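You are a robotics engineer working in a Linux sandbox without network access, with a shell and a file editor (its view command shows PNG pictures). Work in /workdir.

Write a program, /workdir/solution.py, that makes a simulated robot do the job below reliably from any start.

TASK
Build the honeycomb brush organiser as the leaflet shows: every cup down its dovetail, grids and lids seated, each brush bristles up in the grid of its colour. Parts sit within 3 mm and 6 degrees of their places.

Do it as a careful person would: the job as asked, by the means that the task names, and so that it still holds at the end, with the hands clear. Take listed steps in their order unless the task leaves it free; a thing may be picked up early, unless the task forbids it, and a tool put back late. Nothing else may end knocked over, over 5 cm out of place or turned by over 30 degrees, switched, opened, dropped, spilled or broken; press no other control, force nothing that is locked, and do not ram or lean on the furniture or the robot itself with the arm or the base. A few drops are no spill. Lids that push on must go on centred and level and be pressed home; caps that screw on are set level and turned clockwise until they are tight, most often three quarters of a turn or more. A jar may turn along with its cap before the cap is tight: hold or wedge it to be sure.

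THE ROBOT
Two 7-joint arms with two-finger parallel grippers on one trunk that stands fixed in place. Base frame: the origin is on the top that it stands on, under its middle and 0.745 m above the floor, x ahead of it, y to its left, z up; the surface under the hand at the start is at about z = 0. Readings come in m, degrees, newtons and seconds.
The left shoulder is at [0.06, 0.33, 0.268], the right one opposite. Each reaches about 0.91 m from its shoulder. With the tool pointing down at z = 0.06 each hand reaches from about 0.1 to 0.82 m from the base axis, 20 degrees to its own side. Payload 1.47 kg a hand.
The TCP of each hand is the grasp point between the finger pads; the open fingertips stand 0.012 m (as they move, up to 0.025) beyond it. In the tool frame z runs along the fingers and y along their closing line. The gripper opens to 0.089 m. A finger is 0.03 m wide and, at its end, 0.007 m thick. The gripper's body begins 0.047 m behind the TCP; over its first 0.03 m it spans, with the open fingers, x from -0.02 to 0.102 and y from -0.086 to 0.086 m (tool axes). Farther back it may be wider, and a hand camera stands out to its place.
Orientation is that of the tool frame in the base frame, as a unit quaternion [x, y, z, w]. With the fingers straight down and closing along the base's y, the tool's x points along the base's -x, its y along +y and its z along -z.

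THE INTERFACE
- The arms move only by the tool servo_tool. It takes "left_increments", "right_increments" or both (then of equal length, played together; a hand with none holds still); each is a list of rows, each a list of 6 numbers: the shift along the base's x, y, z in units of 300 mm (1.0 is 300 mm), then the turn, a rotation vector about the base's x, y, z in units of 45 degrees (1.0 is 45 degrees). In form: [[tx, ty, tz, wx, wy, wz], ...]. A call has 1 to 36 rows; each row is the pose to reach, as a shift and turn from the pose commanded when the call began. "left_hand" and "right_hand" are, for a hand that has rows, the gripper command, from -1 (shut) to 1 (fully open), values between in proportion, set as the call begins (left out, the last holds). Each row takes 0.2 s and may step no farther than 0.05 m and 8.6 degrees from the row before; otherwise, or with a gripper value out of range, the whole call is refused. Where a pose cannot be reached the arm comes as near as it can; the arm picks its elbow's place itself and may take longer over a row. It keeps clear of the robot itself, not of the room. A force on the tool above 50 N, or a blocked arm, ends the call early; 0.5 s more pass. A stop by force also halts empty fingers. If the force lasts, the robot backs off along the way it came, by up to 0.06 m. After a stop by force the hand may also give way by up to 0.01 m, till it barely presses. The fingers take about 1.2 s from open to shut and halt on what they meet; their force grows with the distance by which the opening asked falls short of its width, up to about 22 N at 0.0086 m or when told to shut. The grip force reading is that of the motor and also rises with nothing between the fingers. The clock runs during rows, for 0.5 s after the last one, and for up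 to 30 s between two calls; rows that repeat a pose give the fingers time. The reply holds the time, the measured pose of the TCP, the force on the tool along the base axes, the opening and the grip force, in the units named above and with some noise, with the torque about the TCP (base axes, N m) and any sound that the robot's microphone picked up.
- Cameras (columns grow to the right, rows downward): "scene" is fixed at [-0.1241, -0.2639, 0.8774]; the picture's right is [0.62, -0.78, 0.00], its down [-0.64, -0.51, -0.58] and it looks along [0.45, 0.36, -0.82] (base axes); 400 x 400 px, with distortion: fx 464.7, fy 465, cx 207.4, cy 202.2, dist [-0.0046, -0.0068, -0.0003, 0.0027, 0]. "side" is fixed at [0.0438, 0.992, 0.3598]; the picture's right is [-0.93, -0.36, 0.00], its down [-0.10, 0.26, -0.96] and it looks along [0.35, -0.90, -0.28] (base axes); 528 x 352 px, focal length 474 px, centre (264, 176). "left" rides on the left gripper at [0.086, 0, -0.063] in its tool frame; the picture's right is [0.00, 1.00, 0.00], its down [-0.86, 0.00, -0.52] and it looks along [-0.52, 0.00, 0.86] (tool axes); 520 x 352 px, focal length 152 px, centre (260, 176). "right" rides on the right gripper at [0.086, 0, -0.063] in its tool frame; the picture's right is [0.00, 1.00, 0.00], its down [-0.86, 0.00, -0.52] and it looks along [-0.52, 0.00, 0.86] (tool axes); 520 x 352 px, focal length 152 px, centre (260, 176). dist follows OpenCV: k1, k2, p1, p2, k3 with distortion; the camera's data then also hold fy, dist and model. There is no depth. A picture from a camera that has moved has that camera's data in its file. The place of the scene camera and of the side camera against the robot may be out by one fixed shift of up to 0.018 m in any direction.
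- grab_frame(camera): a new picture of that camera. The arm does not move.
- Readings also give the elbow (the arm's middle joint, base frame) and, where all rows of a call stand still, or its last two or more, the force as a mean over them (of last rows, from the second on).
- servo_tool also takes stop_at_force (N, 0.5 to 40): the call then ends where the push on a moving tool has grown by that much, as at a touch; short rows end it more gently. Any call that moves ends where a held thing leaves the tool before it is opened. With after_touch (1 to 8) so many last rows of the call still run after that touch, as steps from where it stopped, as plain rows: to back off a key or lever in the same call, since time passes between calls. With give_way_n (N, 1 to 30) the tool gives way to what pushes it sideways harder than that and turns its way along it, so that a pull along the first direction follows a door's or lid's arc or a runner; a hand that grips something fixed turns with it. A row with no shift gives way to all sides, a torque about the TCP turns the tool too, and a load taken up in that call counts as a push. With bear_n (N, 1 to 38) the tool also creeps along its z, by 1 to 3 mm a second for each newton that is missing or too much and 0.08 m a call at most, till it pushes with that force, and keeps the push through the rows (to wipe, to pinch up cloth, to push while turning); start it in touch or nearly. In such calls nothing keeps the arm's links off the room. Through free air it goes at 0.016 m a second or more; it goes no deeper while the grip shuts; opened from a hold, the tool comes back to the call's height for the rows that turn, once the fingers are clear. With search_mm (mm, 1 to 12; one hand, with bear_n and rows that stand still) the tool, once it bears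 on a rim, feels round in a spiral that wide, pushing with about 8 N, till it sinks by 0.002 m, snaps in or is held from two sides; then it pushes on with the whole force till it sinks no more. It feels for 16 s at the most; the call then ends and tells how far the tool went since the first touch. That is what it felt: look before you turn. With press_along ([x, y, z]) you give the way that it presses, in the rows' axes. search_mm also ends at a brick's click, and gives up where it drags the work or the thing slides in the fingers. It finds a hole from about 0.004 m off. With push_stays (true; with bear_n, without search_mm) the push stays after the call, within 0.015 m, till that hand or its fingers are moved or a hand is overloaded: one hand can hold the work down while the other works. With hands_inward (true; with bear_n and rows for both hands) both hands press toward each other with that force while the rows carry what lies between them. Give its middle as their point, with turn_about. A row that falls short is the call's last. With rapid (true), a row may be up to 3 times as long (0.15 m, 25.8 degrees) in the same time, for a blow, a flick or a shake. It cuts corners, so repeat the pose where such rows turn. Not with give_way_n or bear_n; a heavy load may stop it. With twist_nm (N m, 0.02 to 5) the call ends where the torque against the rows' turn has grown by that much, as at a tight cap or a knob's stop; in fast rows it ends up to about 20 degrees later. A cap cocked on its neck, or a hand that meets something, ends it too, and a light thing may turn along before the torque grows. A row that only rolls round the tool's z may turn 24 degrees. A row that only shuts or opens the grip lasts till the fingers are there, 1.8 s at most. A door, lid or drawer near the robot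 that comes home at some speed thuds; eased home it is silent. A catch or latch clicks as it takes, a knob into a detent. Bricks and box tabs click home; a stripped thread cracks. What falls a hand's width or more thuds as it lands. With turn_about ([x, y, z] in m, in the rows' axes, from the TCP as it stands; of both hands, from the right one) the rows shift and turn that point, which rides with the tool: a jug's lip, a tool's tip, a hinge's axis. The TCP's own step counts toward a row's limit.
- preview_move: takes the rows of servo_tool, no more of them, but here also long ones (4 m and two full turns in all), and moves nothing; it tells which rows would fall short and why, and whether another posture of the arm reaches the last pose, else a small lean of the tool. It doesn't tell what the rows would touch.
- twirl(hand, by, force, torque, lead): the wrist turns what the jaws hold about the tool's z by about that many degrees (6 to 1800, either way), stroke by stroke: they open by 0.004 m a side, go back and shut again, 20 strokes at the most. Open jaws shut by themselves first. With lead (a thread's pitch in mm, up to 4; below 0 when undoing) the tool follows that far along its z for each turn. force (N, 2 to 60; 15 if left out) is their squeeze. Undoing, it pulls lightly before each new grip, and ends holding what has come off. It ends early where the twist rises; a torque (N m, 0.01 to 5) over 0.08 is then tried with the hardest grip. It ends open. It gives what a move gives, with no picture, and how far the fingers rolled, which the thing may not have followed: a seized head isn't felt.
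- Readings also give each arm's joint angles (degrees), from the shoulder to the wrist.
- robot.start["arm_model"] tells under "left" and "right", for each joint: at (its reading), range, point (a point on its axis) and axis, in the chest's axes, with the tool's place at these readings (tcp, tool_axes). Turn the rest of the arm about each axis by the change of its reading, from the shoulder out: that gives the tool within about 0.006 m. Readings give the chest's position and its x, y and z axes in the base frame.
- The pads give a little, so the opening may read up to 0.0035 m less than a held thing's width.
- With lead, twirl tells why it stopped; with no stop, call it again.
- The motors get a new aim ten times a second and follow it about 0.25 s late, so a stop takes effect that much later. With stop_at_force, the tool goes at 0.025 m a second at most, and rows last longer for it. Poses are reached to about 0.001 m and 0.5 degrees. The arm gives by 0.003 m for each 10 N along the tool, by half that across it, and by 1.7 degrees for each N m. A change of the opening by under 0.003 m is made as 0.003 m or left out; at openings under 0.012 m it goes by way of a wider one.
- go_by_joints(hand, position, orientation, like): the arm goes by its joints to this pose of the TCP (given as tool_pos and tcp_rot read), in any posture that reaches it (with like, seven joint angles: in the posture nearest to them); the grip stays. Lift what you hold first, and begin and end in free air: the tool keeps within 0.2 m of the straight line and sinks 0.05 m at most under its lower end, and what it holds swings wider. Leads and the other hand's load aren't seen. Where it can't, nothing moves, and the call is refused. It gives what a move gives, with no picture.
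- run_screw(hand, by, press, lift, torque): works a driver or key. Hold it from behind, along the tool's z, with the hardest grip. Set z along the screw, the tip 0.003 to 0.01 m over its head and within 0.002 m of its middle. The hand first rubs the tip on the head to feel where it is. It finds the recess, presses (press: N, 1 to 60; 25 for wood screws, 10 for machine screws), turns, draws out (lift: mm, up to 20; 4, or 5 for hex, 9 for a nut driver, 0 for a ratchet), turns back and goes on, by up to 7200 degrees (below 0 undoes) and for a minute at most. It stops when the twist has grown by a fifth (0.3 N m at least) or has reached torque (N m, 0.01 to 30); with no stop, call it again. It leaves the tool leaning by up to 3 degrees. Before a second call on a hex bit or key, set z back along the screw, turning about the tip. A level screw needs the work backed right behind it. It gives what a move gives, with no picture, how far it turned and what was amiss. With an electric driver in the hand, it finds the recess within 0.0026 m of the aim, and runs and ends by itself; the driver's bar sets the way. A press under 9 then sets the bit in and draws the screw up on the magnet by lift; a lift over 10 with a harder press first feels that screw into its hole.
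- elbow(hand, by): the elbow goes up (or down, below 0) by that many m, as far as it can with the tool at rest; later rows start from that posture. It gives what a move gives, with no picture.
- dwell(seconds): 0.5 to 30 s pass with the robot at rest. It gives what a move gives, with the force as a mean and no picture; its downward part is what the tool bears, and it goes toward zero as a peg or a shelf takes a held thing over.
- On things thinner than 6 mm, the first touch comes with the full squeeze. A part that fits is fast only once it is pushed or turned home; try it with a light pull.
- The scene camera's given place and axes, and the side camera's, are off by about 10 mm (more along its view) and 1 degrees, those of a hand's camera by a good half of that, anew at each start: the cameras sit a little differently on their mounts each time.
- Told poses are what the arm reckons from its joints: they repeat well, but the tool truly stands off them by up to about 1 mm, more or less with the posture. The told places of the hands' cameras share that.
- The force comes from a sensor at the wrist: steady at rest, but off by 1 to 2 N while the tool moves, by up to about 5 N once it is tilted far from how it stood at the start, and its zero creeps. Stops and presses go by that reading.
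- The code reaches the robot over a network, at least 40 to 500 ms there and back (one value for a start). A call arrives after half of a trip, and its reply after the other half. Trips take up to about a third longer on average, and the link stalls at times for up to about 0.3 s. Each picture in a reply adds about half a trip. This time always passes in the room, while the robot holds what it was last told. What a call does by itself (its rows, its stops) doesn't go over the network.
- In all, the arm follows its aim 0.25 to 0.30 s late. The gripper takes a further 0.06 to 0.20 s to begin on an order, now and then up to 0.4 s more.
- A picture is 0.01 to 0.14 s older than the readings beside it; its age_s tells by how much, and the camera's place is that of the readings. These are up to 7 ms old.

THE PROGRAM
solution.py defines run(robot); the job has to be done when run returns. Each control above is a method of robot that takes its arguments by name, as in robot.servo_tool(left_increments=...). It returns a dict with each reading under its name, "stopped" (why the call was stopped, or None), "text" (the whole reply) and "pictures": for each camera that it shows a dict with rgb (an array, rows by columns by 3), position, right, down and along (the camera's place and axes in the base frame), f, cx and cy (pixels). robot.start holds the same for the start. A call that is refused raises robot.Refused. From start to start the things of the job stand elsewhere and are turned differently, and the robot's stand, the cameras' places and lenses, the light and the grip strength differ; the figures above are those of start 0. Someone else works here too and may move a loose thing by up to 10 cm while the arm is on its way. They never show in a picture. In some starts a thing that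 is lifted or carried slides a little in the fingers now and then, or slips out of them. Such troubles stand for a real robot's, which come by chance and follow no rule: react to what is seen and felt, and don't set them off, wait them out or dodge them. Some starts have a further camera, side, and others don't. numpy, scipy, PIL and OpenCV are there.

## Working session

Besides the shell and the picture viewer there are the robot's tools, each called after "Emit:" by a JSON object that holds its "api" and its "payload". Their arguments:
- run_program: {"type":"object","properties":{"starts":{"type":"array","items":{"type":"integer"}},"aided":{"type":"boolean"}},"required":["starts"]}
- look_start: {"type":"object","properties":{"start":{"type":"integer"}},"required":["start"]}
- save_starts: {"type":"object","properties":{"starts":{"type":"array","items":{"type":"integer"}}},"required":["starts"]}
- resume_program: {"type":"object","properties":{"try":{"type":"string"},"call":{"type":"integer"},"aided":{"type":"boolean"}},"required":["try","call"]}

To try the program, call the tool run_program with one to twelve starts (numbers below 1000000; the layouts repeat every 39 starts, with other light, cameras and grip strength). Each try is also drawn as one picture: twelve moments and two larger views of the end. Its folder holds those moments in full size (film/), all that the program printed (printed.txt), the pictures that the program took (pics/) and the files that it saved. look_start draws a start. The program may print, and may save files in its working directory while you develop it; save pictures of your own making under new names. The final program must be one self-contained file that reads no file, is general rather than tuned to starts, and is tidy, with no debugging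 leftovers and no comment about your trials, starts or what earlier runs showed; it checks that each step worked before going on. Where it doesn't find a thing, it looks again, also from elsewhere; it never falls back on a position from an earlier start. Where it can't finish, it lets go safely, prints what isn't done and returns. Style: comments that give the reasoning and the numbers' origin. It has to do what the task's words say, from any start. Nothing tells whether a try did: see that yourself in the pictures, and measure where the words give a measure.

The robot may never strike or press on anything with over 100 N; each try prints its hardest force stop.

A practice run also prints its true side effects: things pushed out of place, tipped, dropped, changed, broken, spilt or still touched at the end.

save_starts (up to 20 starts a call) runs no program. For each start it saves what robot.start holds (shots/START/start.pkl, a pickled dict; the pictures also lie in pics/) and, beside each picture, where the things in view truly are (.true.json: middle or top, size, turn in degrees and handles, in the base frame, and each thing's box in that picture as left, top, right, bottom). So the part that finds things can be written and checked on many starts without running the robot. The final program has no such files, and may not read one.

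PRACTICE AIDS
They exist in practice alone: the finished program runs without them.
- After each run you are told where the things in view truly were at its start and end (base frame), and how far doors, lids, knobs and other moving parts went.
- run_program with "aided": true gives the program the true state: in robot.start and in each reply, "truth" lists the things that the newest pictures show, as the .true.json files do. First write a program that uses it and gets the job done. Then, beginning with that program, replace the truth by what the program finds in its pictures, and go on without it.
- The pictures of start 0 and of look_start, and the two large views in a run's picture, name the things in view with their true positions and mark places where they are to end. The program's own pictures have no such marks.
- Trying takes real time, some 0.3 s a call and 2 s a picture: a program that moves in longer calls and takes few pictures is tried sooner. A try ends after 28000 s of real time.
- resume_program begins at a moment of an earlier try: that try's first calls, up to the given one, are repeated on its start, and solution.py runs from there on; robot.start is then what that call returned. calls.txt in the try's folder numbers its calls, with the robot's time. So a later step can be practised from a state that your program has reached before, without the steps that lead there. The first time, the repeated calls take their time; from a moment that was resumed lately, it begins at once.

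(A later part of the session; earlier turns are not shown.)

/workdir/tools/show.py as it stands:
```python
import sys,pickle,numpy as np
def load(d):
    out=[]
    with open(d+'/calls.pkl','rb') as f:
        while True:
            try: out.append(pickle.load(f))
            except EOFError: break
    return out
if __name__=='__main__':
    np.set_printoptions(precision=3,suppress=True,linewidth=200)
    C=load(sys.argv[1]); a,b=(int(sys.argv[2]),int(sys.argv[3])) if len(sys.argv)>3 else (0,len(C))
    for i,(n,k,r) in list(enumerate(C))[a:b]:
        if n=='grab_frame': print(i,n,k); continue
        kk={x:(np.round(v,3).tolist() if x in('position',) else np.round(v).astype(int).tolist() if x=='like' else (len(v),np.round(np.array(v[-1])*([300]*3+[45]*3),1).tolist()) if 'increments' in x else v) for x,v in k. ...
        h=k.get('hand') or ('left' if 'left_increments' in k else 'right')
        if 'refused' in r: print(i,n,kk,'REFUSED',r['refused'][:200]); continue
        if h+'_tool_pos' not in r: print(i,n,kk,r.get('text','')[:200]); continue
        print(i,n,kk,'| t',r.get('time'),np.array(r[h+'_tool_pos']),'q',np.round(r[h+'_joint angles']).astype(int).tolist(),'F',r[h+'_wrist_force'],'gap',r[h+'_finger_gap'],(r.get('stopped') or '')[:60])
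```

```bash
cd /workdir && cat src/e_finding.py
```

```text
# ----------------------------------------------------------------------------
# Finding the stand, and on it the true place of a hand's camera.
# ----------------------------------------------------------------------------
STAND = SHAPES["stand"]
HUB_MARKS = STAND.marks[STAND.marks[:, 2] > HUB_TOP - 1e-4]
SIXTH_TURNS = [rotation((0, 0, yaw)) for yaw in range(0, 60, 10)]
FOUND = 0.55    # support of true fits lies above 0.65, that of false ones below 0.45


def like_turn(place, model, period=60):
    """Of a symmetric thing's equal poses, the one turned most like the model."""
    turn = bearing(place[:3, :3].T @ model[:3, 0])
    return place @ spin(z=turn - wrap(turn, period))


def find_stand(views, middle, radius, others=(), slack=(8, 8, 8, 1, 1, 8)):
    """The stand within radius of middle, or None. By default it may seem sunk or aslant, as it
    does to a camera that is not yet calibrated."""
    places = lattice((-radius, -radius, 0), (radius, radius, 0), 0.0025) + (*middle[:2], 0)
    scores, turns = search(lambda view, turn: HUB_MARKS, SIXTH_TURNS, places, views, 1.0)
    fits = [refine(STAND, pose(places[k], SIXTH_TURNS[turns[k]]), views, others, slack, WIDE + NARROW)
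            for k in peaks(scores, places, 0.015, 2 + int(radius / 0.02))]
    return max((fit for fit in fits if fit.support > FOUND and fit.seen > 30), key=lambda fit: fit.support, default=None)


def find_moved(shape, place, views, others):
    """The stand with what is built on it, within 0.12 m and 60 degrees of place; or None."""
    places = lattice((-0.12, -0.12, 0), (0.12, 0.12, 0), 0.003) + place[:3, 3]
    turns = [rotation((0, 0, yaw)) @ place[:3, :3] for yaw in range(-60, 61, 5)]
    marks = shape.edges(UP)
    marks = marks[(marks[:, 2] > 0.05) & (np.abs(marks[:, 5]) < 0.1) & ~shape.hides(UP, marks[:, :3])]     # the rims
    scores, best = search(lambda view, turn: marks[::len(marks) // 200 + 1], turns, places, views, 1.0)
    fits = [refine(shape, pose(places[k], turns[best[k]]), views, others, ON_TABLE) for k in peaks(scores, places, 0.015, 6)]
    return max((fit for fit in fits if fit.support > FOUND - 0.1), key=lambda fit: fit.support, default=None)


def calibrate(arm, sightings, stand, stand_slack):
    """Find how the camera sits on its mount from (view, the stand's pose by that view alone).

    Gives the fit of the stand, which may shift and turn on the table by about stand_slack.
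    """
    slack = np.array([6, 6, 12, 0.7, 0.7, 0.7, stand_slack, stand_slack, stand_slack])   # the mounts' stated scatter
    corners = np.array([(*corner, z) for corner in hexagon(FLAT)[::2] for z in (PLATE_TOP, HUB_TOP)])
    seen = [apply(inverse(view.camera) @ like_turn(place, stand), corners) for view, place in sightings]
    views = [view for view, _ in sightings]

    def moved(x):
        return stand @ nudge((x[6], x[7], 0, 0, 0, x[8]))

    def misfit(x):
        gaps = [apply(view.told @ nudge(x), points) - apply(moved(x), corners) for view, points in zip(views, seen)]
        return np.concatenate([np.ravel(gaps) / 0.002, x / slack])

    # First make the single sightings agree, which brings the edges within reach; then fit the edges.
    rough = optimize.least_squares(misfit, np.zeros(9), loss="soft_l1").x
    for spans in (WIDE, NARROW):
        arm.camera_error = nudge(rough)
        terms = [(view, view.visible_edges(STAND, moved(rough)),
                  lambda x, told=view.told: inverse(told @ nudge(rough + x)) @ moved(rough + x)) for view in views]
        rough = rough + adjust(terms, slack, spans)
    arm.camera_error = nudge(rough)
    return judge(STAND, moved(rough), views)


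# ----------------------------------------------------------------------------
# Finding the other things.
# ----------------------------------------------------------------------------
def nearest(views, point, most, within=0.42):
    """The views that have point in the picture from close by."""
    ranked = sorted(views, key=lambda view: -view.nearness(point))
    return [view for view in ranked if np.linalg.norm(view.camera[:3, 3] - point) < within
            and view.colour_votes(point, "white")][:most]


def find_leaflet(views):
    """The leaflet leans back by 30 degrees on an easel, somewhere along the back of the table."""
    shape, places = SHAPES["leaflet"], lattice((0.42, 0.0, 0), (0.6, 0.44, 0), 0.004)
    turns = [rotation((0, 0, yaw)) @ rotation((0, 30, 0)) for yaw in range(-14, 15, 2)]
    scores, best = search(lambda view, turn: shape.marks[::2], turns, places, views)
    k = scores.argmax()
    fit = refine(shape, pose(places[k], turns[best[k]]), views, slack=(3, 3, 1, 0.3, 0.5, 1), pivot=np.eye(4))
    return fit if fit.support > 0.35 else None      # its thin lines bear less than a body's edges


def attitudes(tilts, step, rolls):
    """Turns that tilt a thing's axis by each of tilts, toward all sides, step degrees apart."""
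    return [rotation((0, 0, side)) @ rotation((0, tilt, 0)) @ rotation((0, 0, roll)) for tilt in tilts
            for side in np.linspace(0, 360, max(1, round(360 * np.sin(np.radians(tilt)) / step)), endpoint=False)
            for roll in rolls]


def ways_to_rest(kind, fallen):
    """How a cup or cover may lie: the height of a point on its axis, the heights above the table at
    which that point may be, the part's turns, and colours that have to show near that point."""
    paint = SHAPES[kind].paint
    standing = attitudes((0, 14), 14, range(0, 60, 10))     # one foot on the board's edge tilts a part
    if kind in CUPS:
        height = CUP_HEIGHT[kind]
        if fallen:
            ball = UP * height / 2 + 0.015 * np.vstack([np.eye(3), -np.eye(3)])
            turns = attitudes((30, 45, 60, 75, 90), 10, (0, 30))
            return height / 2, np.arange(0.026, 0.058, 0.004), turns, {COLOUR[kind]: ball}
        return height, [height + 0.001, height + 0.007], standing, paint
    if fallen:
        turns = attitudes((0, 15, 30, 50, 70, 90), 16, range(0, 60, 15))
        return LID_TOP, np.arange(0.012, 0.125, 0.004), turns, {"warm": [UP * 0.019], COLOUR[kind]: 0.4 * paint[COLOUR[kind]]}
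    return LID_TOP, np.arange(0.012, 0.025, 0.004), standing, paint


def colour_share(views, points, colour):
    """How much of points (places by points by 3) has the colour, over the views that show them."""
    agree, total = 0.0, 0.05
    for view in views:
        votes, near = view.colour_votes(points, colour), view.nearness(points[:, 0])
        agree, total = agree + (votes > 0).mean(axis=1) * near, total + (votes != 0).mean(axis=1) * near
    return agree / total


def likeness(kind, place, views, others):
    """How well the worst of a part's colours shows where it should; 1 if none of it is in sight."""
    shares = []
    for colour, points in SHAPES[kind].paint.items():
        points = apply(place, points)
        votes = np.concatenate([view.colour_votes(points, colour)[view.shows(points, others)] for view in views])
        shares.append(((votes > 0).sum() + 0.5) / ((votes != 0).sum() + 0.5))
    return min(shares)


def fitting_shape(kind):
    """Loose cups are fitted without their rail, whose side is judged afterwards."""
    return PLAIN_CUPS.get(kind, SHAPES[kind])


def guesses(kind, fallen, views, low, high, is_taken, most):
    """Rough poses at which the pictures suggest a cup or cover of this kind, the likeliest first."""
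    shape, (anchor, heights, turns, paint) = fitting_shape(kind), ways_to_rest(kind, fallen)
    step = 0.004 if fallen and kind in CUPS else 0.003
    cells = {}
    for height in heights:
        places = lattice((*low, height), (*high, height), step)
        for colour, points in paint.items():
            places = places[colour_share(views, places[:, None] + points - UP * anchor, colour) > 0.45]
        for place in places[~is_taken(places)]:
            cells.setdefault(tuple(place // 0.07), []).append(place)
    found = []
    # Which edges are in sight, and where an outline runs, is worked out once for each cell of places.
    for places in map(np.array, cells.values()):
        middle = places.mean(axis=0)

        def marks_for(view, turn):
            eye = turn.T @ (view.camera[:3, 3] - middle) + UP * anchor
            marks = shape.edges(eye)
            marks = marks[np.abs(marks[:, 2] - anchor) < (0.03 if kind in CUPS and not fallen else 0.07)]
            return marks[~shape.hides(eye, marks[:, :3])] - (0, 0, anchor, 0, 0, 0, 0)

        scores, best = search(marks_for, turns, places, nearest(views, middle, 4))
        found += [(scores[k], *places[k], best[k]) for k in peaks(scores, places, 0.012, 3)]
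    found = np.array(found).reshape(-1, 5)
    return [pose(found[k, 1:4], turns[int(found[k, 4])]) @ shift(z=-anchor)
            for k in peaks(found[:, 0], found[:, 1:4], 0.012, most)]


def brush_guesses(kind, fallen, views, low, high, is_taken, most):
    """The same for a brush: a straight rod of the handle's colour that runs into a ferrule."""
    anchor, colour = 0.085, COLOUR[kind]
    axes = np.array([turn[:, 2] for turn in attitudes(range(0, 101, 5) if fallen else [0], 5, [0])])
    found = [np.zeros((0, 7))]
    for height in np.arange(0.005, 0.13, 0.003) if fallen else [anchor + BOARD_TOP]:
        places = lattice((*low, height), (*high, height), 0.003 if fallen else 0.002)
        places = places[colour_share(views, places[:, None], colour) > (0.6 if fallen else 0.4)]
        places = places[~is_taken(places)]
        above_table = axes[np.minimum(height - axes[:, 2] * anchor, height + axes[:, 2] * 0.07) > -0.002]
        for some in np.array_split(places, len(places) * len(above_table) // 30000 + 1):
            rods = np.hstack([np.repeat(some, len(above_table), axis=0), np.tile(above_table, (len(some), 1))])
            for along, shade in ((-0.02, colour), (0.018, colour), (np.mean(FERRULE) - anchor, "warm")):
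                rods = rods[colour_share(views, (rods[:, :3] + along * rods[:, 3:])[:, None], shade) > 0.4]
            score, total = np.zeros(len(rods)), np.full(len(rods), 2.0)
            for view in views if len(rods) else ():
                aside = np.cross(rods[:, 3:], rods[:, :3] - view.camera[:3, 3])
                aside *= HANDLE / np.linalg.norm(aside, axis=1, keepdims=True)
                marks = np.stack([np.column_stack([along * rods[:, 3:] + side * aside, rods[:, 3:], np.ones(len(rods))])
                                  for along in np.linspace(-0.03, 0.05, 8) for side in (-1, 1)], axis=1)
                agreement, weight = sweep(view, marks, rods[:, :3], 1.0)
                score, total = score + agreement * view.nearness(rods[:, :3]), total + weight * view.nearness(rods[:, :3])
            found.append(np.column_stack([score / total, rods]))
    found = np.vstack(found)
    return [pose(found[k, 1:4], turn_onto(UP, found[k, 4:])) @ shift(z=-anchor)
            for k in peaks(found[:, 0], found[:, 1:4], 0.012, most)]


def either_end(kind, place):
    """A cup's pose, and that of one that takes up the same room with foot and mouth exchanged."""
    return place, place @ shift(z=CUP_HEIGHT[kind]) @ spin(x=180)


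def look_alikes(kind, place):
    """Poses that a rough search cannot tell from place."""
    if kind in CUPS:
        return [end @ spin(z=roll) for end in either_end(kind, place) for roll in range(0, 60, 15 if lies(place) else 60)]
    return [place, place @ spin(z=60)] if "grid" in kind else [place]


def best_fit(kind, place, views, others):
    """The best of the look-alikes; a toppled cup more likely leans mouth up, which settles a near tie."""
    shape = fitting_shape(kind)
    views = nearest(views, apply(place, shape.middle), 6)
    fits = [refine(shape, alike, views, others) for alike in look_alikes(kind, place)]
    fit = max(fits, key=lambda fit: fit.support + 0.02 * fit.pose[2, 2])
    fit = refine(shape, fit.pose, views, others, spans=NARROW)
    fit.likeness = likeness(kind, fit.pose, views, others) if views else 0
    return fit


def rail_votes(kind, place, view, others):
    """For each of a cup's six sides, how much the picture speaks for the rail being there.

    Edges that a rail would show count for it where they are found, and against it where not.
    """
    votes = []
    for side in range(0, 360, 60):
        trial = place @ spin(z=side)
        fit = judge(RAIL_ALONE, trial, [view], [(PLAIN_CUPS[kind], place), *others])
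        votes.append((fit.support - 0.35) * fit.seen)
    return np.array(votes)


def mouth_vote(kind, place, view, others):
    """The same for the cup's mouth being where its pose says. A mouth has 0.2 to 0.75 of its rim's
    brightness, while a foot is as bright in its middle as at its edge."""
    rings = np.vstack([polygon(MOUTH / 2, 6), polygon((MOUTH + FLAT) / 2, 6)])
    points = apply(place, [(*point, CUP_HEIGHT[kind] + 0.0005) for point in rings])
    shown, tones = view.shows(points, others).reshape(2, 6), view.tones_at(points).mean(axis=1).reshape(2, 6)
    if shown.sum(axis=1).min() < 4 or angle_between(view.camera[:3, 3] - points[0], place[:3, 2]) > 72:
        return 0.0
    middle, rim = (np.median(ring[seen]) ** 2 for ring, seen in zip(tones, shown))
    return np.clip(50 * (0.77 - middle / rim), -12, 12) * np.sqrt(view.nearness(points[0]))


# ----------------------------------------------------------------------------
# A part in the fingers: it can shift along the pads and pivot between them.
# ----------------------------------------------------------------------------
def fit_held(shape, view, tool, roll):
    """Fit a cup or cover that was taken with the tool at this pose in its frame. Tells also whether it has slid.

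    A knob lets its cover turn by roll degrees or so.
    """
    expected, pads = view.tool @ inverse(tool), tool @ shift(z=0.015)
    fit = refine(shape, expected, [view], (), (1.7, 0.7, 0.7, 0.7, 1.5, roll), WIDE, pads)
    starts = [lifted(expected @ pads @ nudge((along, 0, 0, 0, pivot, 0)) @ inverse(pads), -drop)
              for along, drop, pivot in itertools.product((-5, 0, 5), (0, 0.005, 0.01, 0.015), (-12, 0, 12))]
    slid = max((refine(shape, start, [view], (), (2, 0.7, 2, 0.7, 5, roll), WIDE + NARROW, pads) for start in starts),
               key=lambda fit: fit.support)
    log("  free", "%.2f > %.2f %d" % (fit.support, slid.support, slid.seen), diff(inverse(view.tool) @ expected @ pads, inverse(view.tool) @ slid.pose @ pads)) #DEV
    return (slid, True) if slid.support > max(fit.support + 0.1, 0.4) else (fit, False)


def tones_along(view, place, heights, aside=0.0):
    """The picture's tones at these heights of a rod, or that far beside it."""
    across = unit(np.cross(place[:3, 2], view.camera[:3, 3] - place[:3, 3]))
    return view.tones_at(apply(place, np.outer(heights, UP)) + aside * across)


def ferrule_shift(view, place):
    """By how much a held brush's ferrule begins higher than its pose says: where the colour turns warm."""
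    heights = FERRULE[0] + np.arange(-0.035, 0.015, 0.00025)
    red, _, blue = sum(tones_along(view, place, heights, aside) for aside in (-0.0025, 0, 0.0025)).T
    seen = heights[20 + np.convolve((red - blue) / (red + blue), np.repeat([1, -1], 20), "valid").argmax()]
    eye = apply(inverse(place), view.camera[:3, 3])
    return seen + (eye[2] - seen) * HANDLE / np.hypot(*eye[:2]) - FERRULE[0]    # that edge is on the rod's near side


def tip_shift(view, place):
    """The same for the handle's end; or None if it does not stand out from all that is round it."""
    heights = np.arange(0.08, -0.05, -0.00025)
    tones = [tones_along(view, place, heights, aside) for aside in (0, -0.0065, 0.0065)]
    core, left, right = np.linalg.norm(tones - np.median(tones[0][heights > 0.05], axis=0), axis=2)
    # Against the handle's own tone, its shading stays under 30, a grid of its colour under 65, the table near 120.
    first = np.argmax((core > 32) & (heights < 0.05))
    contrast = core[first:first + 20].max()
    if not first or contrast < 65:
        return None
    end = first - 8 + np.argmax(core[first - 8:] > contrast / 2)
    if min(np.median(side[end - 32:end]) for side in (left, right)) < 65:
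        return None
    return heights[end] + 0.0005    # a rounded end, seen aslant, looks half a millimetre longer


def fit_held_brush(shape, view, tool):
    """A held brush slides and pivots in a plane with the camera, where its outline shows neither.
    The ferrule's edge tells the one and the tip the other. Gives the pose and tip_shift."""
    pivot = pose(UP * 0.122, tool[:3, :3])
    place = refine(shape, view.tool @ inverse(tool), [view], (), (0.01, 1, 0.01, 1, 0.01, 1), WIDE, pivot).pose
    slide = ferrule_shift(view, place)
    if abs(slide) > 0.002:      # below that, the height at which it was taken is the surer
        place = place @ shift(z=slide)
    tip, eye = tip_shift(view, place), view.camera[:3, 3]
    log("  brush slide %.1f tip" % (slide * 1000), tip and round(tip * 1000, 1)) #DEV
    if tip is not None:
        sight = unit(apply(place, UP * tip) - eye)
        place = max((place @ pivot @ spin(y=angle) @ inverse(pivot) for angle in np.arange(-25, 25, 0.1)),
                    key=lambda turned_so: unit(turned_so[:3, 3] - eye) @ sight)
    return place, tip
```

```bash
cd /workdir && cat tools/lib.py; cat tools/rec.py; cat tools/brief.sh; cat tools/at.py; ls runs | tail -30
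```

```text
import sys,glob,pickle,json,numpy as np,os
sys.path.insert(0,'/workdir/tools')
np.set_printoptions(precision=3,suppress=True,linewidth=200)
from show import load
for _f in sorted(glob.glob('/workdir/src/*.py')):
    exec(compile(open(_f).read(),_f,'exec'),globals())
class Fake:
    class Refused(Exception): pass
    def __init__(s,start): s.start=start
def replay(d):
    C=load(d); rb=Fake(C[0][2]); A={n:Arm(rb,n) for n in('left','right')}; V=[]
    for i,(n,k,r) in enumerate(C):
        if 'left_tool_pos' in r:
            for a in A.values(): a.take(r)
        for c,p in (r.get('pictures') or {}).items():
            if c in A: v=View(p,A[c]); v.n=i; V.append(v)
    return C,A,V
def ray(v,px):
    c=v.camera; return c[:3,3],c[:3,:3]@np.array([*((np.array(px)-v.centre)/v.focal),1])
def tri(obs):
    M=np.zeros((3,3));b=np.zeros(3)
    for o,d in obs:
        d=d/np.linalg.norm(d);P=np.eye(3)-np.outer(d,d);M+=P;b+=P@o
    return np.linalg.solve(M,b)
def montage(ims,out,nc=3,s=1):
    ims=[cv2.resize(np.ascontiguousarray(i),None,fx=s,fy=s,interpolation=cv2.INTER_CUBIC) if s!=1 else i for i in ims]
    H=max(i.shape[0] for i in ims);W=max(i.shape[1] for i in ims)
    ims=[cv2.copyMakeBorder(i,0,H-i.shape[0],0,W-i.shape[1],0) for i in ims]
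    nc=min(nc,len(ims))
    while len(ims)%nc: ims.append(ims[0]*0)
    cv2.imwrite(out,np.vstack([np.hstack(ims[k:k+nc]) for k in range(0,len(ims),nc)])[...,::-1])
def truth(start):
    return start['truth']
def draw(v,items,s=2,others=()):
    im=cv2.resize(v.rgb,None,fx=s,fy=s,interpolation=cv2.INTER_CUBIC)
    for k,(shape,T) in enumerate(items):
        m=v.visible_edges(shape,T,[o for o in items if o[1] is not T]+list(others))
        px=(v.pixels(apply(inverse(v.camera)@T,m[:,:3]))+.5)*s-.5
        for p in px: cv2.circle(im,(int(p[0]*16),int(p[1]*16)),12,((255,0,0),(0,200,255),(255,255,0),(0,255,0))[k%4],-1,cv2.LINE_AA,4)
    return im
def survey(s,d=None,verbose=False):
    C,A,V=replay(d or f'runs/006_start{s}')
    S=np.array([t for t in C[0][2]['truth'] if 'stand' in t['name']][0]['centre'])*[1,1,0]
    stand=None
    for a in A.values():
        sg=[]
        for v in V:
            if v.arm is a and np.linalg.norm((v.camera[:3,3]-S)[:2])<.2:
                f=find_stand([v],S,.02)
                if f: sg.append((v,f.pose))
        first=stand is None
        if first: stand=upright(np.mean([p[:3,3] for _,p in sg],0)*[1,1,0],yaw_of(sg[0][1]))
        f=calibrate(a,sg,stand,10 if first else .7)
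        if verbose: print(s,a.name,len(sg),'sup %.2f'%f.support,(f.pose[:3,3]-S)*1000,a.camera_error[:3,3]*1000,rotvec_of(a.camera_error))
        if first: stand=f.pose
    return C,A,V,stand
NAMES={'tall':'tall','medium':'medium','low':'low','lid':'lid','black brush grid':'black grid','purple brush grid':'purple grid','black eye':'black brush','purple cheek':'purple brush','stand':'stand'}
def kind_of(t): return [v for k,v in NAMES.items() if k in t['name']][0]
def compare(W,tr,verbose=True):
    bad=0
    for t in tr:
        k=kind_of(t); c=[th for th in W.of_kind(k)]
        if not c: print('   MISSING',k); bad+=1; continue
        def cen(th): return apply(th.pose,(.003 if k in CUPS else 0,0,th.shape.middle[2]))
        th=min(c,key=lambda th:np.linalg.norm(cen(th)-t['centre'])); e=(cen(th)-t['centre'])*1000
        per={'lid':60,'stand':60}.get(k,120 if 'grid' in k else 360)
        dy=wrap(bearing(th.pose[:3,0])-t['yaw']-(180 if k in CUPS else 0),per) if k not in BRUSHES else 0
        flag=np.linalg.norm(e)>2.5 or abs(dy)>4 or abs(tilt_of(th.pose)-t['tilt'])>3
        bad+=flag
        if flag or verbose: print('  ','!!' if flag else '  ',k,e.round(1),'yaw %.0f tilt %.0f/%d'%(dy,tilt_of(th.pose),t['tilt']),th.votes.round(0) if k in CUPS else '')
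    return bad
def resurvey(d,upto=None):
    """calibrated views of a job's run"""
    C,A,V=replay(d); S=np.array([t for t in C[0][2]['truth'] if 'stand' in t['name']][0]['centre'])*[1,1,0] if 'truth' in C[0][2] else None
    import re
    for l in open(d+'/printed.txt'):
        m=re.search(r'calibrated (\w+) .*\((.*) y(.*) t0\) d\((.*)\|(.*)\)',l)
        if m:
            A[m[1]].camera_error=nudge([*map(float,m[4].split()),*map(float,m[5].split())])
            if m[1]=='left': stand=like_turn(upright([*map(float,m[2].split())],float(m[3])),spin(z=-90))
    t=0
    for i,(n,k,r) in enumerate(C):
        t=r.get('time',t)
        for v in V:
            if v.n==i: v.t=t
    return C,A,[v for v in V if v.n>0],stand
def job_at(d,t):
    """the job's state at the last picture before time t"""
    C=load(d); J=Job(Fake(C[0][2])); last=None
    for n,k,r in C:
        if r.get('time',0)>t: break
        if 'left_tool_pos' in r:
            for a in J.arms: a.take(r); a.aim=a.tool
        if 'snap' in r: last=(k['camera'],r['snap']); [a for a in J.arms if a.name==k['camera']][0].camera_error=r['snap']['err']
    name,s=last; W=J.world; J.busy=arm=[a for a in J.arms if a.name==name][0]
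    for k,p,b in s['things']:
        th=W.add(k,p); th.built=b; th.votes-=30; th.votes[0,0]=0
        if k=='stand': W.stand=th
    J.steps=leaflet_steps(W.stand)
    for sl in J.slots():
        if sl.base.thing:
            c=[th for th in W.of_kind(sl.kind) if th.built and not th.slot and np.linalg.norm((th.pose-sl.pose)[:3,3])<.007]
            if c: sl.seat(c[0])
    if s['held']:
        arm.held=W.add(s['held'],arm.tool@inverse(s['grasp'])); g=min(GRASPS[s['held']],key=lambda g:np.abs(g.tool-s['grasp']).sum())
        arm.grasp=copy.copy(g); arm.grasp.tool,arm.grasp.taken=s['grasp'],s['taken']
    W.place_rack()
    return J
def why(P,arm,thing,place,grasp,gap,space,over):
    tool=place@grasp.tool; backed=tool@shift(z=-grasp.stand_off)
    if lowest(tool, grasp.width) < np.clip(apply(place, thing.shape.skin)[:, 2].min(), 0, BOARD_TOP): return 'low'
    room=min(space.round_hand(s,gap,.007) for s in [tool, between(tool, backed, 0.5), backed, lifted(tool, 0.02), lifted(tool, 0.05), lifted(backed, 0.04)])
    poses=[tool, backed, P.above(tool, gap, space, load_of(thing, grasp)), P.above(lifted(backed, 0.04), gap, space)]
    o=[]
    for j in arm.postures(poses[0],over):
        ch=[arm.solve(g,j) for g in poses]
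        o.append('j%d:'%j[2]+'/'.join('lim' if not arm.allows(l) else 'str' if l[3]<=42 else '%.0f'%(1000*P.body_slack(arm,l,gap,space)) for l in ch))
    return 'room %.1f %s'%(room*1000,' '.join(o))


# ---- development only: record every call ----
import pickle as _pk, time as _tm, traceback as _tb
_NAMES={'tall':'tall','medium':'medium','low':'low','lid':'lid','black brush grid':'black grid','purple brush grid':'purple grid','black eye':'black brush','purple cheek':'purple brush','stand':'stand'}
def _kind(t): return ([v for k,v in _NAMES.items() if k in t['name']]+[None])[0]
def _centre(kind,place): return apply(place,(.0031 if kind in CUPS else 0,0,SHAPES[kind].middle[2]))
class _Rec:
    def __init__(s,robot):
        s._r=robot; s.start=robot.start; s.Refused=robot.Refused; s.f=open('calls.pkl','wb'); s.n=0; s.t=0; s.truth=None; s.last={}; s.views=[]
        _pk.dump(('start',{},dict(robot.start,pictures={c:dict(p) for c,p in robot.start['pictures'].items()})),s.f)
    def truly(s,thing):
        c=[t for t in s.truth or () if _kind(t)==thing.kind]
        if not c: return ''
        m=_centre(thing.kind,thing.pose); t=min(c,key=lambda t:np.linalg.norm(m-t['centre']))
        e=JOB.busy.tool[:3,:3].T@(np.array(t['centre'])-m)*1000
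        return 'TRUE(%.1f %.1f %.1f t%d/%.1f)'%(*e,t['tilt'],tilt_of(thing.pose))
    def __getattr__(s,name):
        def call(**k):
            try: r=getattr(s._r,name)(**k)
            except s.Refused as e:
                _pk.dump((name,k,{'refused':str(e)}),s.f); s.f.flush(); print('   REFUSED',name,str(e)[:300]); raise
            s.n+=1; s.t=r.get('time',s.t); s.truth=r.get('truth',s.truth); extra={}
            if name=='grab_frame':
                a=[a for a in JOB.arms if a.name==k['camera']][0]
                extra['snap']=dict(held=a.held and a.held.kind,grasp=a.held and a.grasp.tool.copy(),taken=a.held and a.grasp.taken.copy(),err=a.camera_error.copy(),
                    things=[(t.kind,t.pose.copy(),bool(t.slot)) for t in JOB.world.things if t is not a.held and t.kind!='rack'])
                if s.truth: s.views=s.views[-3:]+[s.truth]
            _pk.dump((name,k,dict(r,pictures={c:dict(p) for c,p in (r.get('pictures') or {}).items()},**extra)),s.f); s.f.flush()
            if r.get('stopped') and 'as much as was asked' not in r['stopped']: print('   STOP',s.n,name,r['stopped'][:200])
            for l in r.get('text','').split('\n'):
                if 'sound' in l or 'heard' in l or 'thud' in l: print('   SOUND',s.n,l[:200])
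            return r
        return call
    def verdict(s):
        T={(t['name'],tuple(t['centre'])):t for tr in s.views for t in tr}.values()
        st=[t for t in T if _kind(t)=='stand']
        if not st or not JOB.world.stand: return
        P=like_turn(upright(np.array(st[-1]['centre'])*(1,1,0),st[-1]['yaw']),JOB.world.stand.pose); out=[]
        def nominal(slot): return P if slot.base is None else nominal(slot.base)@slot.offset
        for slot in JOB.slots():
            N=nominal(slot); m=_centre(slot.kind,N); c=[t for t in T if _kind(t)==slot.kind]
            if not c: out.append(slot.kind+'?'); continue
            t=min(c,key=lambda t:np.linalg.norm(m-t['centre'])); e=(t['centre']-m)*1000
            dy=0 if slot.kind in BRUSHES else wrap(t['yaw']-yaw_of(N)-180*(slot.kind in CUPS),slot.period)
            out.append('%s %.1f,%.0f t%d y%.0f'%(''.join(w[0] for w in slot.kind.split()) if ' ' in slot.kind else slot.kind[:2],np.hypot(*e[:2]),e[2],t['tilt'],dy))
        print('VERDICT',' | '.join(out))
_run=run
def run(robot):
    t=_tm.time(); c=_tm.process_time(); rec=_Rec(robot)
    global DEV; DEV=rec
    try: _run(rec); rec.verdict()
    except SystemError: print('DEV ABORT')
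    except Exception: print('CRASH',_tb.format_exc())
    finally: print('calls',rec.n,'sim',rec.t,'real',round(_tm.time()-t),'cpu',round(_tm.process_time()-c))
#!/bin/bash
# brief.sh dir : one line per part + setbacks
grep -E "Setback|PICK|search|put down|SOUND|STOP|slid|missing|slipped|entry [0-9]|Not done|ABORT|calls |seated\?" $1/printed.txt | sed -E 's/world stand.*missing/world missing/; s/ grasp \([^y]*/ g(/; s/ to \(.*//' | cut -c1-${2:-120}
from lib import *
d=sys.argv[1]; ts=list(map(float,sys.argv[2:]))
C,A,V,stand=resurvey(d)
ims=[]
for t in ts:
    v=min(V,key=lambda v:abs(v.t-t)); ims.append(v.rgb[20:260,130:390])
montage(ims,'v/a.png',3,2)
014_start5
015_start5
016_start5
017_start0
017_start3
017_start5
017_start6
018_start6
019_start0
019_start11
019_start12
019_start2
019_start4
019_start5
019_start7
019_start9
020_start0
020_start11
020_start2
020_start4
020_start5
020_start9
021_start11
021_start14
021_start22
021_start25
021_start36
021_start4
021_start5
021_start9
```

```bash
cd /workdir && grep -vE "travel|  free|world " runs/021_start25/printed.txt | cut -c1-150 | head -190
```

```text
38 calibrated left 8 0.64 (0.300 0.200 0.000 y30 t0) d(-2.3 3.8 -1.2|0.6 -0.1 0.2)
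69 calibrated right 5 0.82 (0.300 0.200 0.000 y-90 t0) d(-3.6 2.4 -3.5|-0.4 -0.2 0.0)
118 ends (0.445 0.362 0.020 y-68 t57) [[0, -7, -10, -24, -30, -30], [-12, -30, -30, -24, -11, -7]]
121 ends (0.445 0.362 0.020 y-68 t57) [[0, -7, -11, -27, -30, -30], [-23, -30, -30, -30, -22, -19]]
130 more rail [[0, -8, -15, -30, -30, -30], [-30, -30, -30, -30, -30, -30]]
130 PICK tall (0.222 0.358 0.007 y-57 t0) left grasp (0.001 0.001 0.089 y30 t15) cost 0.2 0.6 0.1  to (0.346 0.173 0.012 y150 t0)
135 sight tall 0.41 80 like 1.00 d(0.2 0.3 0.1|0.1 -0.7 -0.1)
135 rail [[0, -30, -30, -25, -30, -30], [-30, -30, -30, -30, -30, -30]]
136 sight tall 0.43 87 like 1.00 d(-0.5 -0.5 -0.3|-0.3 0.2 0.1)
136 rail [[0, -30, -30, -30, -30, -30], [-30, -30, -30, -30, -30, -30]]
139 down d(-0.2 0.3 0.1|0.1 0.1 -0.1) [ 0.1  0.1 -0.1]
141 grip 0.0513 [0.  0.  0.2]
   STOP 76 servo_tool stopped in row 7 (left hand): the held thing left the tool; the commanded pose is now the measured one
Setback: the left hand was stopped on its way.
The part has slipped out of the fingers.
162 ends (0.445 0.362 0.020 y-68 t57) [[0, -8, -16, -30, -30, -30], [-30, -30, -30, -30, -30, -30]]
166 ends (0.445 0.362 0.020 y-68 t57) [[0, -8, -17, -30, -30, -30], [-30, -30, -30, -30, -30, -30]]
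175 more rail [[0, -9, -21, -30, -30, -30], [-30, -30, -30, -30, -30, -30]]
177 ends (0.219 0.359 0.016 y-58 t43) [[0, -30, -22, -13, -10, -17], [-25, -15, -10, -12, -18, -28]]
177 ends (0.219 0.359 0.016 y-58 t43) [[0, -30, -22, -13, -10, -17], [-25, -15, -10, -12, -18, -28]]
186 more rail [[0, -30, -30, -18, -12, -22], [-30, -20, -12, -17, -28, -30]]
186 PICK tall (0.445 0.362 0.020 y-68 t57) left grasp (-0.000 -0.010 0.076 y-90 t60) cost 1.0 0.0 0.1  to (0.346 0.173 0.026 y150 t0)
200 sight tall 0.73 44 like 1.00 d(0.3 -1.2 1.6|-1.8 2.9 -0.8)
200 rail [[0, -8, -20, -30, -30, -30], [-30, -30, -30, -30, -29, -29]]
202 sight tall 0.77 44 like 1.00 d(0.2 0.4 -0.8|-0.4 0.1 -0.3)
202 rail [[0, -6, -18, -30, -30, -30], [-29, -30, -30, -30, -27, -27]]
206 down d(0.5 0.1 0.5|-0.0 0.2 0.0) [-0.2 -0.2  0.2]
208 grip 0.0524 [-0.6  0.   0.7]
216 held tall d(-0.2 1.5 0.3|-0.4 -0.5 0.4) TRUE(-0.2 -0.4 -0.1 t1/0.8)
216 stand 0.65 81 d(0.1 0.1 -0.0|0.0 0.0 -0.1)
218 held tall d(-1.1 2.0 1.3|-0.7 -1.4 0.5) TRUE(0.4 0.1 -0.3 t0/0.8)
218 stand 0.51 98 d(-0.0 -0.2 -0.0|0.0 0.0 -0.2)
220 entry [ 0. -0.  0.] d(0.1 -0.3 0.0|0.2 0.1 -0.1) [-0.3 -0.2 -1.1]
223 lower 5 d(0.6 -0.3 0.5|0.2 0.0 -0.2) [-0.2  0.3 -0.7]
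229 stand 0.50 90 d(0.3 0.3 -0.0|0.0 0.0 0.1)
229 seated? tall 0.55 80 d(-0.0 1.3 -1.5|3.3 -0.9 0.3) home 0.35 d(0.3 1.8 -0.0|-0.0 0.0 0.6)
229 rail after [0, 0, 0, -3, -6, -4] mouth 12
231 ends (0.219 0.359 0.016 y-58 t43) [[0, -30, -29, -17, -10, -20], [-30, -17, -10, -16, -29, -30]]
231 ends (0.219 0.359 0.016 y-58 t43) [[0, -30, -29, -17, -10, -20], [-30, -17, -10, -16, -29, -30]]
240 more rail [[0, -30, -30, -18, -8, -20], [-30, -17, -8, -17, -30, -30]]
240 PICK tall (0.219 0.359 0.016 y-58 t43) left grasp (-0.000 0.010 0.076 y90 t60) cost 1.0 0.7 0.1  to (0.433 0.300 0.000 y180 t0)
274 sight tall 0.64 74 like 1.00 d(1.5 1.5 0.3|0.3 -1.1 2.2)
274 rail [[0, -30, -30, -21, -8, -21], [-30, -17, -8, -20, -30, -30]]
276 sight tall 0.70 44 like 1.00 d(0.5 1.0 1.1|0.1 -0.6 0.8)
276 rail [[0, -30, -30, -20, -7, -19], [-30, -16, -7, -21, -30, -30]]
281 down d(-0.3 -0.6 -0.0|-0.2 -0.4 -0.3) [-0.6 -0.4 -0.6]
283 grip 0.0513 [-0.2 -0.1  0.1]
285 put down tall (0.433 0.300 0.000 y180 t0)
291 slid
291 held tall d(-4.0 1.2 8.1|0.0 -8.0 0.3) TRUE(-0.7 -0.0 0.0 t7/7.8)
300 sight tall 0.53 84 like 1.00 d(0.9 0.5 -2.4|-1.2 -0.0 -0.5)
300 rail [[0, -30, -30, -27, -10, -23], [-30, -30, -22, -30, -30, -30]]
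300 PICK tall (0.434 0.302 -0.002 y180 t1) left grasp (-0.003 -0.002 0.103 y30 t0) cost 0.3 0.0 0.5  to (0.346 0.226 0.026 y-150 t0)
305 sight tall 0.49 76 like 1.00 d(-0.1 -0.4 -0.2|0.3 0.6 1.1)
305 rail [[0, -30, -30, -30, -13, -27], [-30, -30, -30, -30, -30, -30]]
307 sight tall 0.55 81 like 1.00 d(-1.0 -0.1 1.5|0.2 0.3 -0.1)
307 rail [[0, -30, -30, -30, -14, -28], [-30, -30, -30, -30, -30, -30]]
310 down d(0.3 -0.0 0.5|0.2 0.1 0.0) [-0.3  0.   0.1]
312 grip 0.0513 [-0.4  0.1  0.4]
316 held tall d(-1.2 1.1 -0.2|0.2 -0.5 -0.0) TRUE(1.2 -0.3 -1.2 t1/0.6)
316 stand 0.55 164 d(-0.5 -0.1 -0.0|0.0 -0.0 -2.3)
318 held tall d(-1.3 1.1 -0.2|0.2 -0.5 -0.0) TRUE(0.6 0.0 -1.3 t0/0.4)
318 stand 0.54 167 d(0.0 -0.1 0.0|0.0 -0.0 1.1)
Setback: something is in the way of the tall.
323 held tall d(-1.3 1.0 -0.3|0.3 -0.5 0.0) TRUE(-0.1 -0.7 -0.9 t0/0.1)
323 stand 0.53 163 d(-0.3 0.0 -0.0|0.0 -0.0 -1.0)
325 held tall d(-1.5 1.0 -0.2|0.3 -0.6 0.0) TRUE(0.6 -0.1 -1.4 t0/0.3)
325 stand 0.53 167 d(0.0 0.1 -0.0|0.0 -0.0 0.1)
Setback: something is in the way of the tall.
330 held tall d(-1.2 0.9 -0.3|0.3 -0.5 0.1) TRUE(-0.4 -0.5 -0.6 t0/0.4)
330 stand 0.54 163 d(-0.1 -0.2 -0.0|0.0 -0.0 0.1)
332 held tall d(-1.4 0.9 -0.2|0.3 -0.6 0.0) TRUE(0.5 -0.3 -1.2 t1/0.2)
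332 stand 0.52 167 d(0.4 0.2 0.0|0.0 -0.0 -0.2)
337 entry [0. 0. 0.] d(-0.4 0.5 0.8|-0.2 0.1 0.3) [ 0.   0.2 -0.6]
339 lower 5 d(-1.1 1.3 12.5|0.1 0.2 0.3) [-1.9  1.9 -1.6]
340 lower 12 d(-0.9 1.2 1.8|0.1 0.5 0.2) [-3.   3.1  2.1]
345 stand 0.44 163 d(0.5 -0.1 0.0|0.0 0.0 -0.7)
345 seated? tall 0.50 66 d(-1.9 3.4 -1.3|-1.1 0.5 3.4) home 0.30 d(-0.2 0.3 -0.0|-0.0 0.0 0.4)
360 seated? tall 0.45 453 d(-1.9 3.9 -2.0|0.6 -0.3 5.0) home 0.38 d(-0.6 0.2 -0.0|0.0 -0.0 3.2)
Setback: the tall is not seated.
383 more rail [[0, -7, -1, -5, -8, -4], [-30, -30, -30, -30, -30, -30]]
383 PICK tall (0.346 0.227 0.012 y-149 t1) left grasp (-0.003 -0.002 0.103 y30 t0) cost 0.3 0.5 0.0  to (0.347 0.224 0.029 y-153 t0)
386 sight tall 0.46 65 like 1.00 d(-0.8 0.4 -1.3|-0.4 1.0 1.3)
386 rail [[0, -9, -2, -6, -9, -4], [-30, -30, -30, -30, -30, -30]]
388 sight tall 0.53 65 like 0.82 d(-0.0 1.5 0.0|0.6 -0.2 -0.7)
388 rail [[0, -12, -1, -5, -8, -5], [-30, -30, -30, -30, -30, -30]]
390 down d(0.1 -0.0 0.1|0.1 0.4 0.4) [0.3 0.1 0. ]
391 grip 0.0513 [0.3 0.2 0.3]
394 held tall d(0.3 0.2 -0.8|0.7 0.1 -0.2) TRUE(0.9 -0.8 -1.6 t1/0.7)
394 stand 0.49 163 d(-0.8 0.1 -0.0|0.0 -0.0 -1.8)
396 held tall d(0.1 0.2 -0.8|0.7 0.0 -0.2) TRUE(0.7 0.2 -1.3 t1/0.4)
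396 stand 0.49 167 d(0.1 -0.0 -0.0|0.0 -0.0 0.4)
401 entry [0. 0. 0.] d(0.3 0.3 0.3|0.3 0.2 0.1) [1.1 3.1 0. ]
403 lower 5 d(-0.5 0.8 53.4|0.0 0.3 0.1) [0.  1.3 0.3]
405 lower 12 d(0.1 1.9 24.1|0.4 0.8 -0.1) [-0.8  1.4  1. ]
406 lower 25 d(0.9 3.1 23.4|0.4 0.8 -0.1) [-1.6  0.8  2.1]
Setback: the tall does not go down into its place.
410 held tall d(1.4 0.7 -1.1|0.5 1.1 -0.0) TRUE(0.8 -0.4 -1.0 t1/1.0)
410 stand 0.46 164 d(0.3 -0.2 0.0|0.0 0.0 -0.7)
412 held tall d(1.4 0.7 -0.8|0.4 1.2 0.0) TRUE(0.6 -0.3 -1.8 t0/0.6)
412 stand 0.45 167 d(0.4 0.0 0.0|0.0 0.0 0.6)
417 entry [0. 0. 0.] d(-0.1 0.4 0.4|0.1 -0.3 0.1) [ 0.8  2.  -0.2]
418 lower 5 d(0.1 0.2 58.0|0.5 0.1 -0.1) [0.1 1.1 0.4]
421 lower 10 d(-1.2 1.2 28.6|0.9 0.3 -0.1) [ 0.2  3.5 -2.2]
422 lower 12 d(-0.6 1.2 28.3|0.8 0.6 -0.3) [-0.3  1.4 -0.1]
423 lower 25 d(0.9 2.7 27.5|0.9 0.7 -0.2) [-0.9  3.3  1.5]
Setback: the tall does not go down into its place.
427 held tall d(2.6 1.1 -1.2|0.2 2.1 0.1) TRUE(1.0 0.0 -1.7 t1/1.1)
427 stand 0.48 164 d(-0.0 -0.5 0.0|0.0 0.0 -0.0)
429 held tall d(2.7 1.1 -0.9|0.2 2.3 0.1) TRUE(0.8 -0.4 -2.0 t0/0.2)
429 stand 0.43 168 d(-0.2 0.4 0.0|0.0 -0.0 0.1)
432 entry [0. 0. 0.] d(0.1 0.3 -0.1|0.1 -0.1 0.1) [ 0.4  1.3 -0.6]
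434 lower 5 d(0.3 0.6 39.9|0.0 0.1 0.0) [-0.3  0.6 -0.4]
436 lower 12 d(-0.4 2.1 1.0|0.4 0.6 -0.2) [-0.9  1.3  2.3]
440 stand 0.42 175 d(0.5 -0.3 0.0|0.0 0.0 -0.7)
440 seated? tall 0.52 60 d(-1.2 2.6 -1.9|-0.2 0.5 0.1) home 0.37 d(-0.3 -0.3 0.0|0.0 0.0 0.3)
440 rail after [0, -3, 0, 0, 0, 0] mouth 12
450 more rail [[0, -17, -13, -6, -14, -25], [-30, -30, -30, -30, -30, -30]]
450 PICK medium (0.385 0.474 0.007 y168 t0) left grasp (-0.003 -0.002 0.070 y-150 t0) cost 0.3 0.0 1.1  to (0.305 0.252 0.012 y-95 t0)
455 sight medium 0.54 75 like 1.00 d(0.6 0.1 0.2|-0.3 -0.7 0.1)
455 rail [[0, -24, -20, -20, -15, -17], [-30, -30, -30, -30, -30, -30]]
457 sight medium 0.56 79 like 1.00 d(0.2 -0.1 1.0|0.4 0.1 0.2)
457 rail [[0, -24, -21, -21, -17, -19], [-30, -30, -30, -30, -30, -30]]
460 down d(0.5 0.2 0.1|-0.0 -0.2 0.2) [-0.3  0.   0.4]
462 grip 0.0513 [-0.3  0.   0.5]
468 held medium d(-0.0 0.6 -0.0|0.3 -0.5 0.1) TRUE(0.2 0.1 -0.7 t1/0.5)
468 stand 0.56 33 d(-0.4 -0.5 -0.0|0.0 -0.0 0.2)
470 held medium d(-0.2 0.7 0.2|0.1 -0.2 0.2) TRUE(0.1 1.0 -0.9 t1/0.4)
470 stand 0.56 22 d(-0.7 -0.7 -0.0|0.0 -0.0 0.5)
474 entry [0. 0. 0.] d(-0.1 -0.2 0.3|-0.0 0.1 0.1) [ 0.3  0.4 -0.2]
475 lower 5 d(-0.4 0.2 52.1|-0.0 0.1 0.1) [-0.1  0.2  0. ]
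478 lower 12 d(-0.9 0.2 0.1|0.2 0.3 -0.0) [-4.3  0.6  9.3]
484 stand 0.40 176 d(-0.7 0.9 -0.0|0.0 0.0 -0.2)
484 seated? medium 0.46 71 d(-1.0 -1.3 -2.9|1.4 -0.2 -0.0) home 0.42 d(-1.1 -0.5 -0.0|0.0 -0.0 0.3)
484 rail after [0, 0, -1, -2, -3, -2] mouth 12
493 more rail [[0, -21, -16, -6, -15, -28], [-30, -30, -30, -30, -30, -30]]
493 PICK medium (0.204 0.533 0.004 y5 t14) left grasp (-0.008 0.005 0.067 y-30 t15) cost 0.2 0.5 0.3  to (0.295 0.147 0.012 y84 t0)
496 sight medium 0.46 71 like 0.85 d(-2.5 1.0 -1.1|0.9 2.1 0.4)
496 rail [[0, -21, -14, -4, -15, -28], [-30, -30, -30, -30, -30, -30]]
498 sight medium 0.48 74 like 0.38 d(0.2 -0.4 0.9|-0.1 0.4 -1.3)
498 rail [[0, -22, -15, -4, -16, -30], [-30, -30, -30, -30, -30, -30]]
502 down d(-0.4 0.4 -0.1|-0.0 0.1 0.2) [-0.2 -0.1  0.2]
504 grip 0.0517 [-0.4 -0.3  0.5]
513 held medium d(-0.1 1.6 -0.6|-0.3 -0.1 0.3) TRUE(0.1 -1.2 -0.0 t0/0.3)
513 stand 0.45 288 d(0.4 -0.9 0.0|0.0 0.0 -0.6)
515 held medium d(-0.0 1.5 -0.6|-0.1 -0.1 0.3) TRUE(0.4 -0.5 -0.3 t1/0.2)
515 stand 0.46 293 d(0.4 -0.2 0.0|0.0 0.0 0.6)
520 entry [-0. -0.  0.] d(0.5 0.1 0.1|-0.2 -0.0 -0.0) [-0.2 -0.1  0.3]
521 lower 5 d(0.9 -0.7 52.3|-0.0 -0.7 -0.2) [1.1 0.3 0.5]
524 lower 12 d(2.0 -1.1 18.6|0.3 -0.7 0.2) [ 0.1 -0.7  0.7]
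525 lower 25 d(3.0 -1.9 17.4|0.6 -0.7 1.1) [0.4 0.  0.9]
Setback: the medium does not go down into its place.
529 held medium d(1.0 0.9 -1.1|0.2 0.8 -0.2) TRUE(0.8 -0.1 -0.5 t1/0.9)
529 stand 0.44 288 d(-1.1 0.3 0.0|0.0 -0.0 -0.7)
531 held medium d(1.1 1.1 -1.2|0.1 0.8 -0.2) TRUE(0.6 -0.9 -0.9 t1/0.1)
531 stand 0.44 292 d(0.3 -0.0 0.0|0.0 0.0 0.1)
536 entry [-0. -0.  0.] d(0.2 0.4 0.4|0.0 0.1 -0.1) [-0.1 -0.2 -0.3]
538 lower 5 d(1.3 -0.5 51.7|-0.0 -0.1 -0.1) [ 1.1 -0.6 -0.5]
541 lower 12 d(1.8 -0.4 -0.2|-0.1 -0.4 -0.2) [-0.4 -0.2  0.9]
545 stand 0.42 289 d(-0.1 -0.2 0.0|0.0 0.0 0.1)
545 seated? medium 0.54 74 d(1.2 0.4 -0.2|-0.1 0.0 -0.1) home 0.55 d(1.2 0.5 -0.0|-0.0 0.0 -0.1)
545 rail after [1, -1, 0, 0, 2, 0] mouth 12
557 more rail [[0, -11, -20, -25, -21, -11], [-30, -30, -30, -30, -30, -30]]
557 PICK low (0.437 0.574 0.005 y17 t14) left grasp (-0.003 -0.002 0.048 y30 t0) cost 0.0 0.0 1.6  to (0.257 0.230 0.026 y-36 t0)
563 sight low 0.48 73 like 0.38 d(0.1 0.3 -1.1|1.3 -1.4 -1.5)
563 rail [[0, -16, -24, -29, -26, -16], [-30, -30, -30, -30, -30, -30]]
565 sight low 0.47 78 like 0.85 d(0.8 -0.8 0.9|-0.5 -0.6 1.1)
565 rail [[0, -21, -29, -30, -29, -22], [-30, -30, -30, -30, -30, -30]]
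568 down d(-0.4 -0.4 0.6|0.3 0.0 0.1) [-0.1 -0.1  0.2]
570 grip 0.0513 [ 0.  -0.1  0.4]
575 held low d(0.2 1.4 -0.6|0.0 0.4 0.3) TRUE(23.7 -357.3 122.2 t0/0.4)
575 stand 0.41 353 d(-0.7 0.4 0.0|0.0 0.0 -0.3)
577 held low d(0.3 1.4 -0.9|0.1 0.4 0.3) TRUE(27.9 -351.3 81.3 t0/0.1)
577 stand 0.39 300 d(0.1 -0.8 0.0|0.0 -0.0 0.4)
579 held low d(0.4 1.4 -0.8|0.0 0.4 0.3) TRUE(30.9 -353.9 80.5 t0/0.1)
579 stand 0.35 299 d(0.2 0.2 0.0|0.0 -0.0 -0.1)
582 entry [-0.  0.  0.] d(-0.1 -0.3 -0.1|-0.2 0.3 -0.2) [-0.2 -0.2 -0.1]
583 lower 5 d(-0.9 -0.7 38.8|-0.2 0.3 -0.3) [-0.6 -1.5 -0.1]
584 lower 12 d(-1.0 -0.5 38.7|-0.4 0.3 -0.4) [ 0.2 -0.1 -0.2]
587 lower 25 d(-1.8 -1.5 1.6|-0.3 0.3 -0.6) [-4.9 -1.2  5.7]
592 stand 0.38 318 d(-0.2 0.2 0.0|0.0 -0.0 -0.1)
592 seated? low 0.43 58 d(0.2 -2.5 2.8|1.6 -5.3 2.5) home 0.32 d(-1.2 -1.1 -0.0|0.0 -0.0 0.0)
609 seated? low 0.41 331 d(-2.1 -2.2 -2.2|-0.9 1.5 3.5) home 0.37 d(-0.7 -1.4 -0.0|0.0 -0.0 0.6)
Setback: the low is not seated.
618 PICK low (0.322 0.582 0.006 y-166 t1) left grasp (-0.003 -0.002 0.059 y-150 t0) cost 0.6 0.0 1.3  to (0.257 0.230 0.026 y-36 t0)
627 sight low 0.47 72 like 0.85 d(-0.1 -0.7 -0.2|-1.1 -0.8 -0.5)
627 rail [[0, -18, -19, -14, -13, -16], [-30, -30, -30, -30, -30, -30]]
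629 sight low 0.50 78 like 1.00 d(0.7 -0.4 1.2|0.1 -0.9 0.7)
629 rail [[0, -20, -23, -17, -17, -20], [-30, -30, -30, -30, -30, -30]]
631 down d(0.5 -0.0 0.1|-0.2 -0.1 -0.4) [-0.3  0.1  0.4]
```

```bash
cd /workdir && cat /tmp/t7.py; cat /tmp/t8.py; ./py /tmp/t7.py runs/021_start25 | head -50
```

```text
from lib import *
C=load(sys.argv[1]); last=None; t=0
for i,(n,k,r) in enumerate(C):
    t=r.get('time',t)
    for x in r.get('truth') or ():
        if 'stand' in x['name']:
            cur=(tuple(x['centre']),x['yaw'],x['tilt'])
            if cur!=last: print(i,t,cur); last=cur
from lib import *
d=sys.argv[1]; C,A,V,stand=resurvey(d); arm=A[sys.argv[2]]; tmax=float(sys.argv[3])
T={}
for n,k,r in C[:60]:
    for t in r.get('truth') or (): T.setdefault((t['name'],tuple(np.round(np.array(t['centre'])*50))),t)
items=[]
for t in T.values():
    k=kind_of(t); c=np.array(t['centre'])
    if t['tilt']>1: continue
    if k=='stand': items.append((STAND,upright(c*[1,1,0],t['yaw']))); continue
    items.append((SHAPES[k],upright(c,t['yaw']+(180 if k in CUPS else 0))@shift(-.0031 if k in CUPS else 0,0,-SHAPES[k].middle[2])))
views=[v for v in V if v.arm is arm and v.t<tmax]
print(len(items),len(views))
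def show_e(): return diff(np.eye(4),arm.camera_error)
def sup(): return ' '.join('%.2f'%np.mean([judge(s,p,[v],[o for o in items if o[1] is not p]).support for s,p in items if np.linalg.norm(v.camera[:3,3]-p[:3,3])<.36] or [0]) for v in views)
print('run  ',show_e(),sup(),'stand %.2f'%judge(STAND,stand,views).support)
for spans in (WIDE,NARROW,NARROW):
    e=arm.camera_error
    terms=[(v,v.visible_edges(s,p,[o for o in items if o[1] is not p]),lambda x,told=v.told,p=p:inverse(told@e@nudge(x))@p) for v in views for s,p in items if np.linalg.norm(v.camera[:3,3]-p[:3,3])<.4]
    arm.camera_error=e@nudge(adjust(terms,np.array([6,6,12,1,1,1.]),spans))
print('truth',show_e(),sup(),'stand %.2f'%judge(STAND,stand,views).support)
if len(sys.argv)>4: montage([draw(v,items,2)[100:600,200:840] for v in views[-6:-2]],'v/a.png',2)
0 0.0 ((0.3, 0.2, 0.036), -90.0, 0)
337 537.7 ((0.299, 0.2, 0.036), -91.0, 0)
463 743.0 ((0.3, 0.2, 0.036), -91.0, 0)
464 744.0 ((0.301, 0.2, 0.036), -92.0, 0)
465 745.1 ((0.302, 0.2, 0.036), -92.0, 0)
471 752.4 ((0.302, 0.201, 0.036), -92.0, 0)
473 754.7 ((0.301, 0.2, 0.036), -92.0, 0)
484 765.4 ((0.302, 0.201, 0.036), -92.0, 0)
537 821.8 ((0.302, 0.201, 0.036), -93.0, 0)
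578 875.2 ((0.303, 0.202, 0.036), -93.0, 0)
622 934.4 ((0.406, 0.248, 0.036), -88.0, 0)
629 943.0 ((0.406, 0.247, 0.036), -88.0, 0)
```

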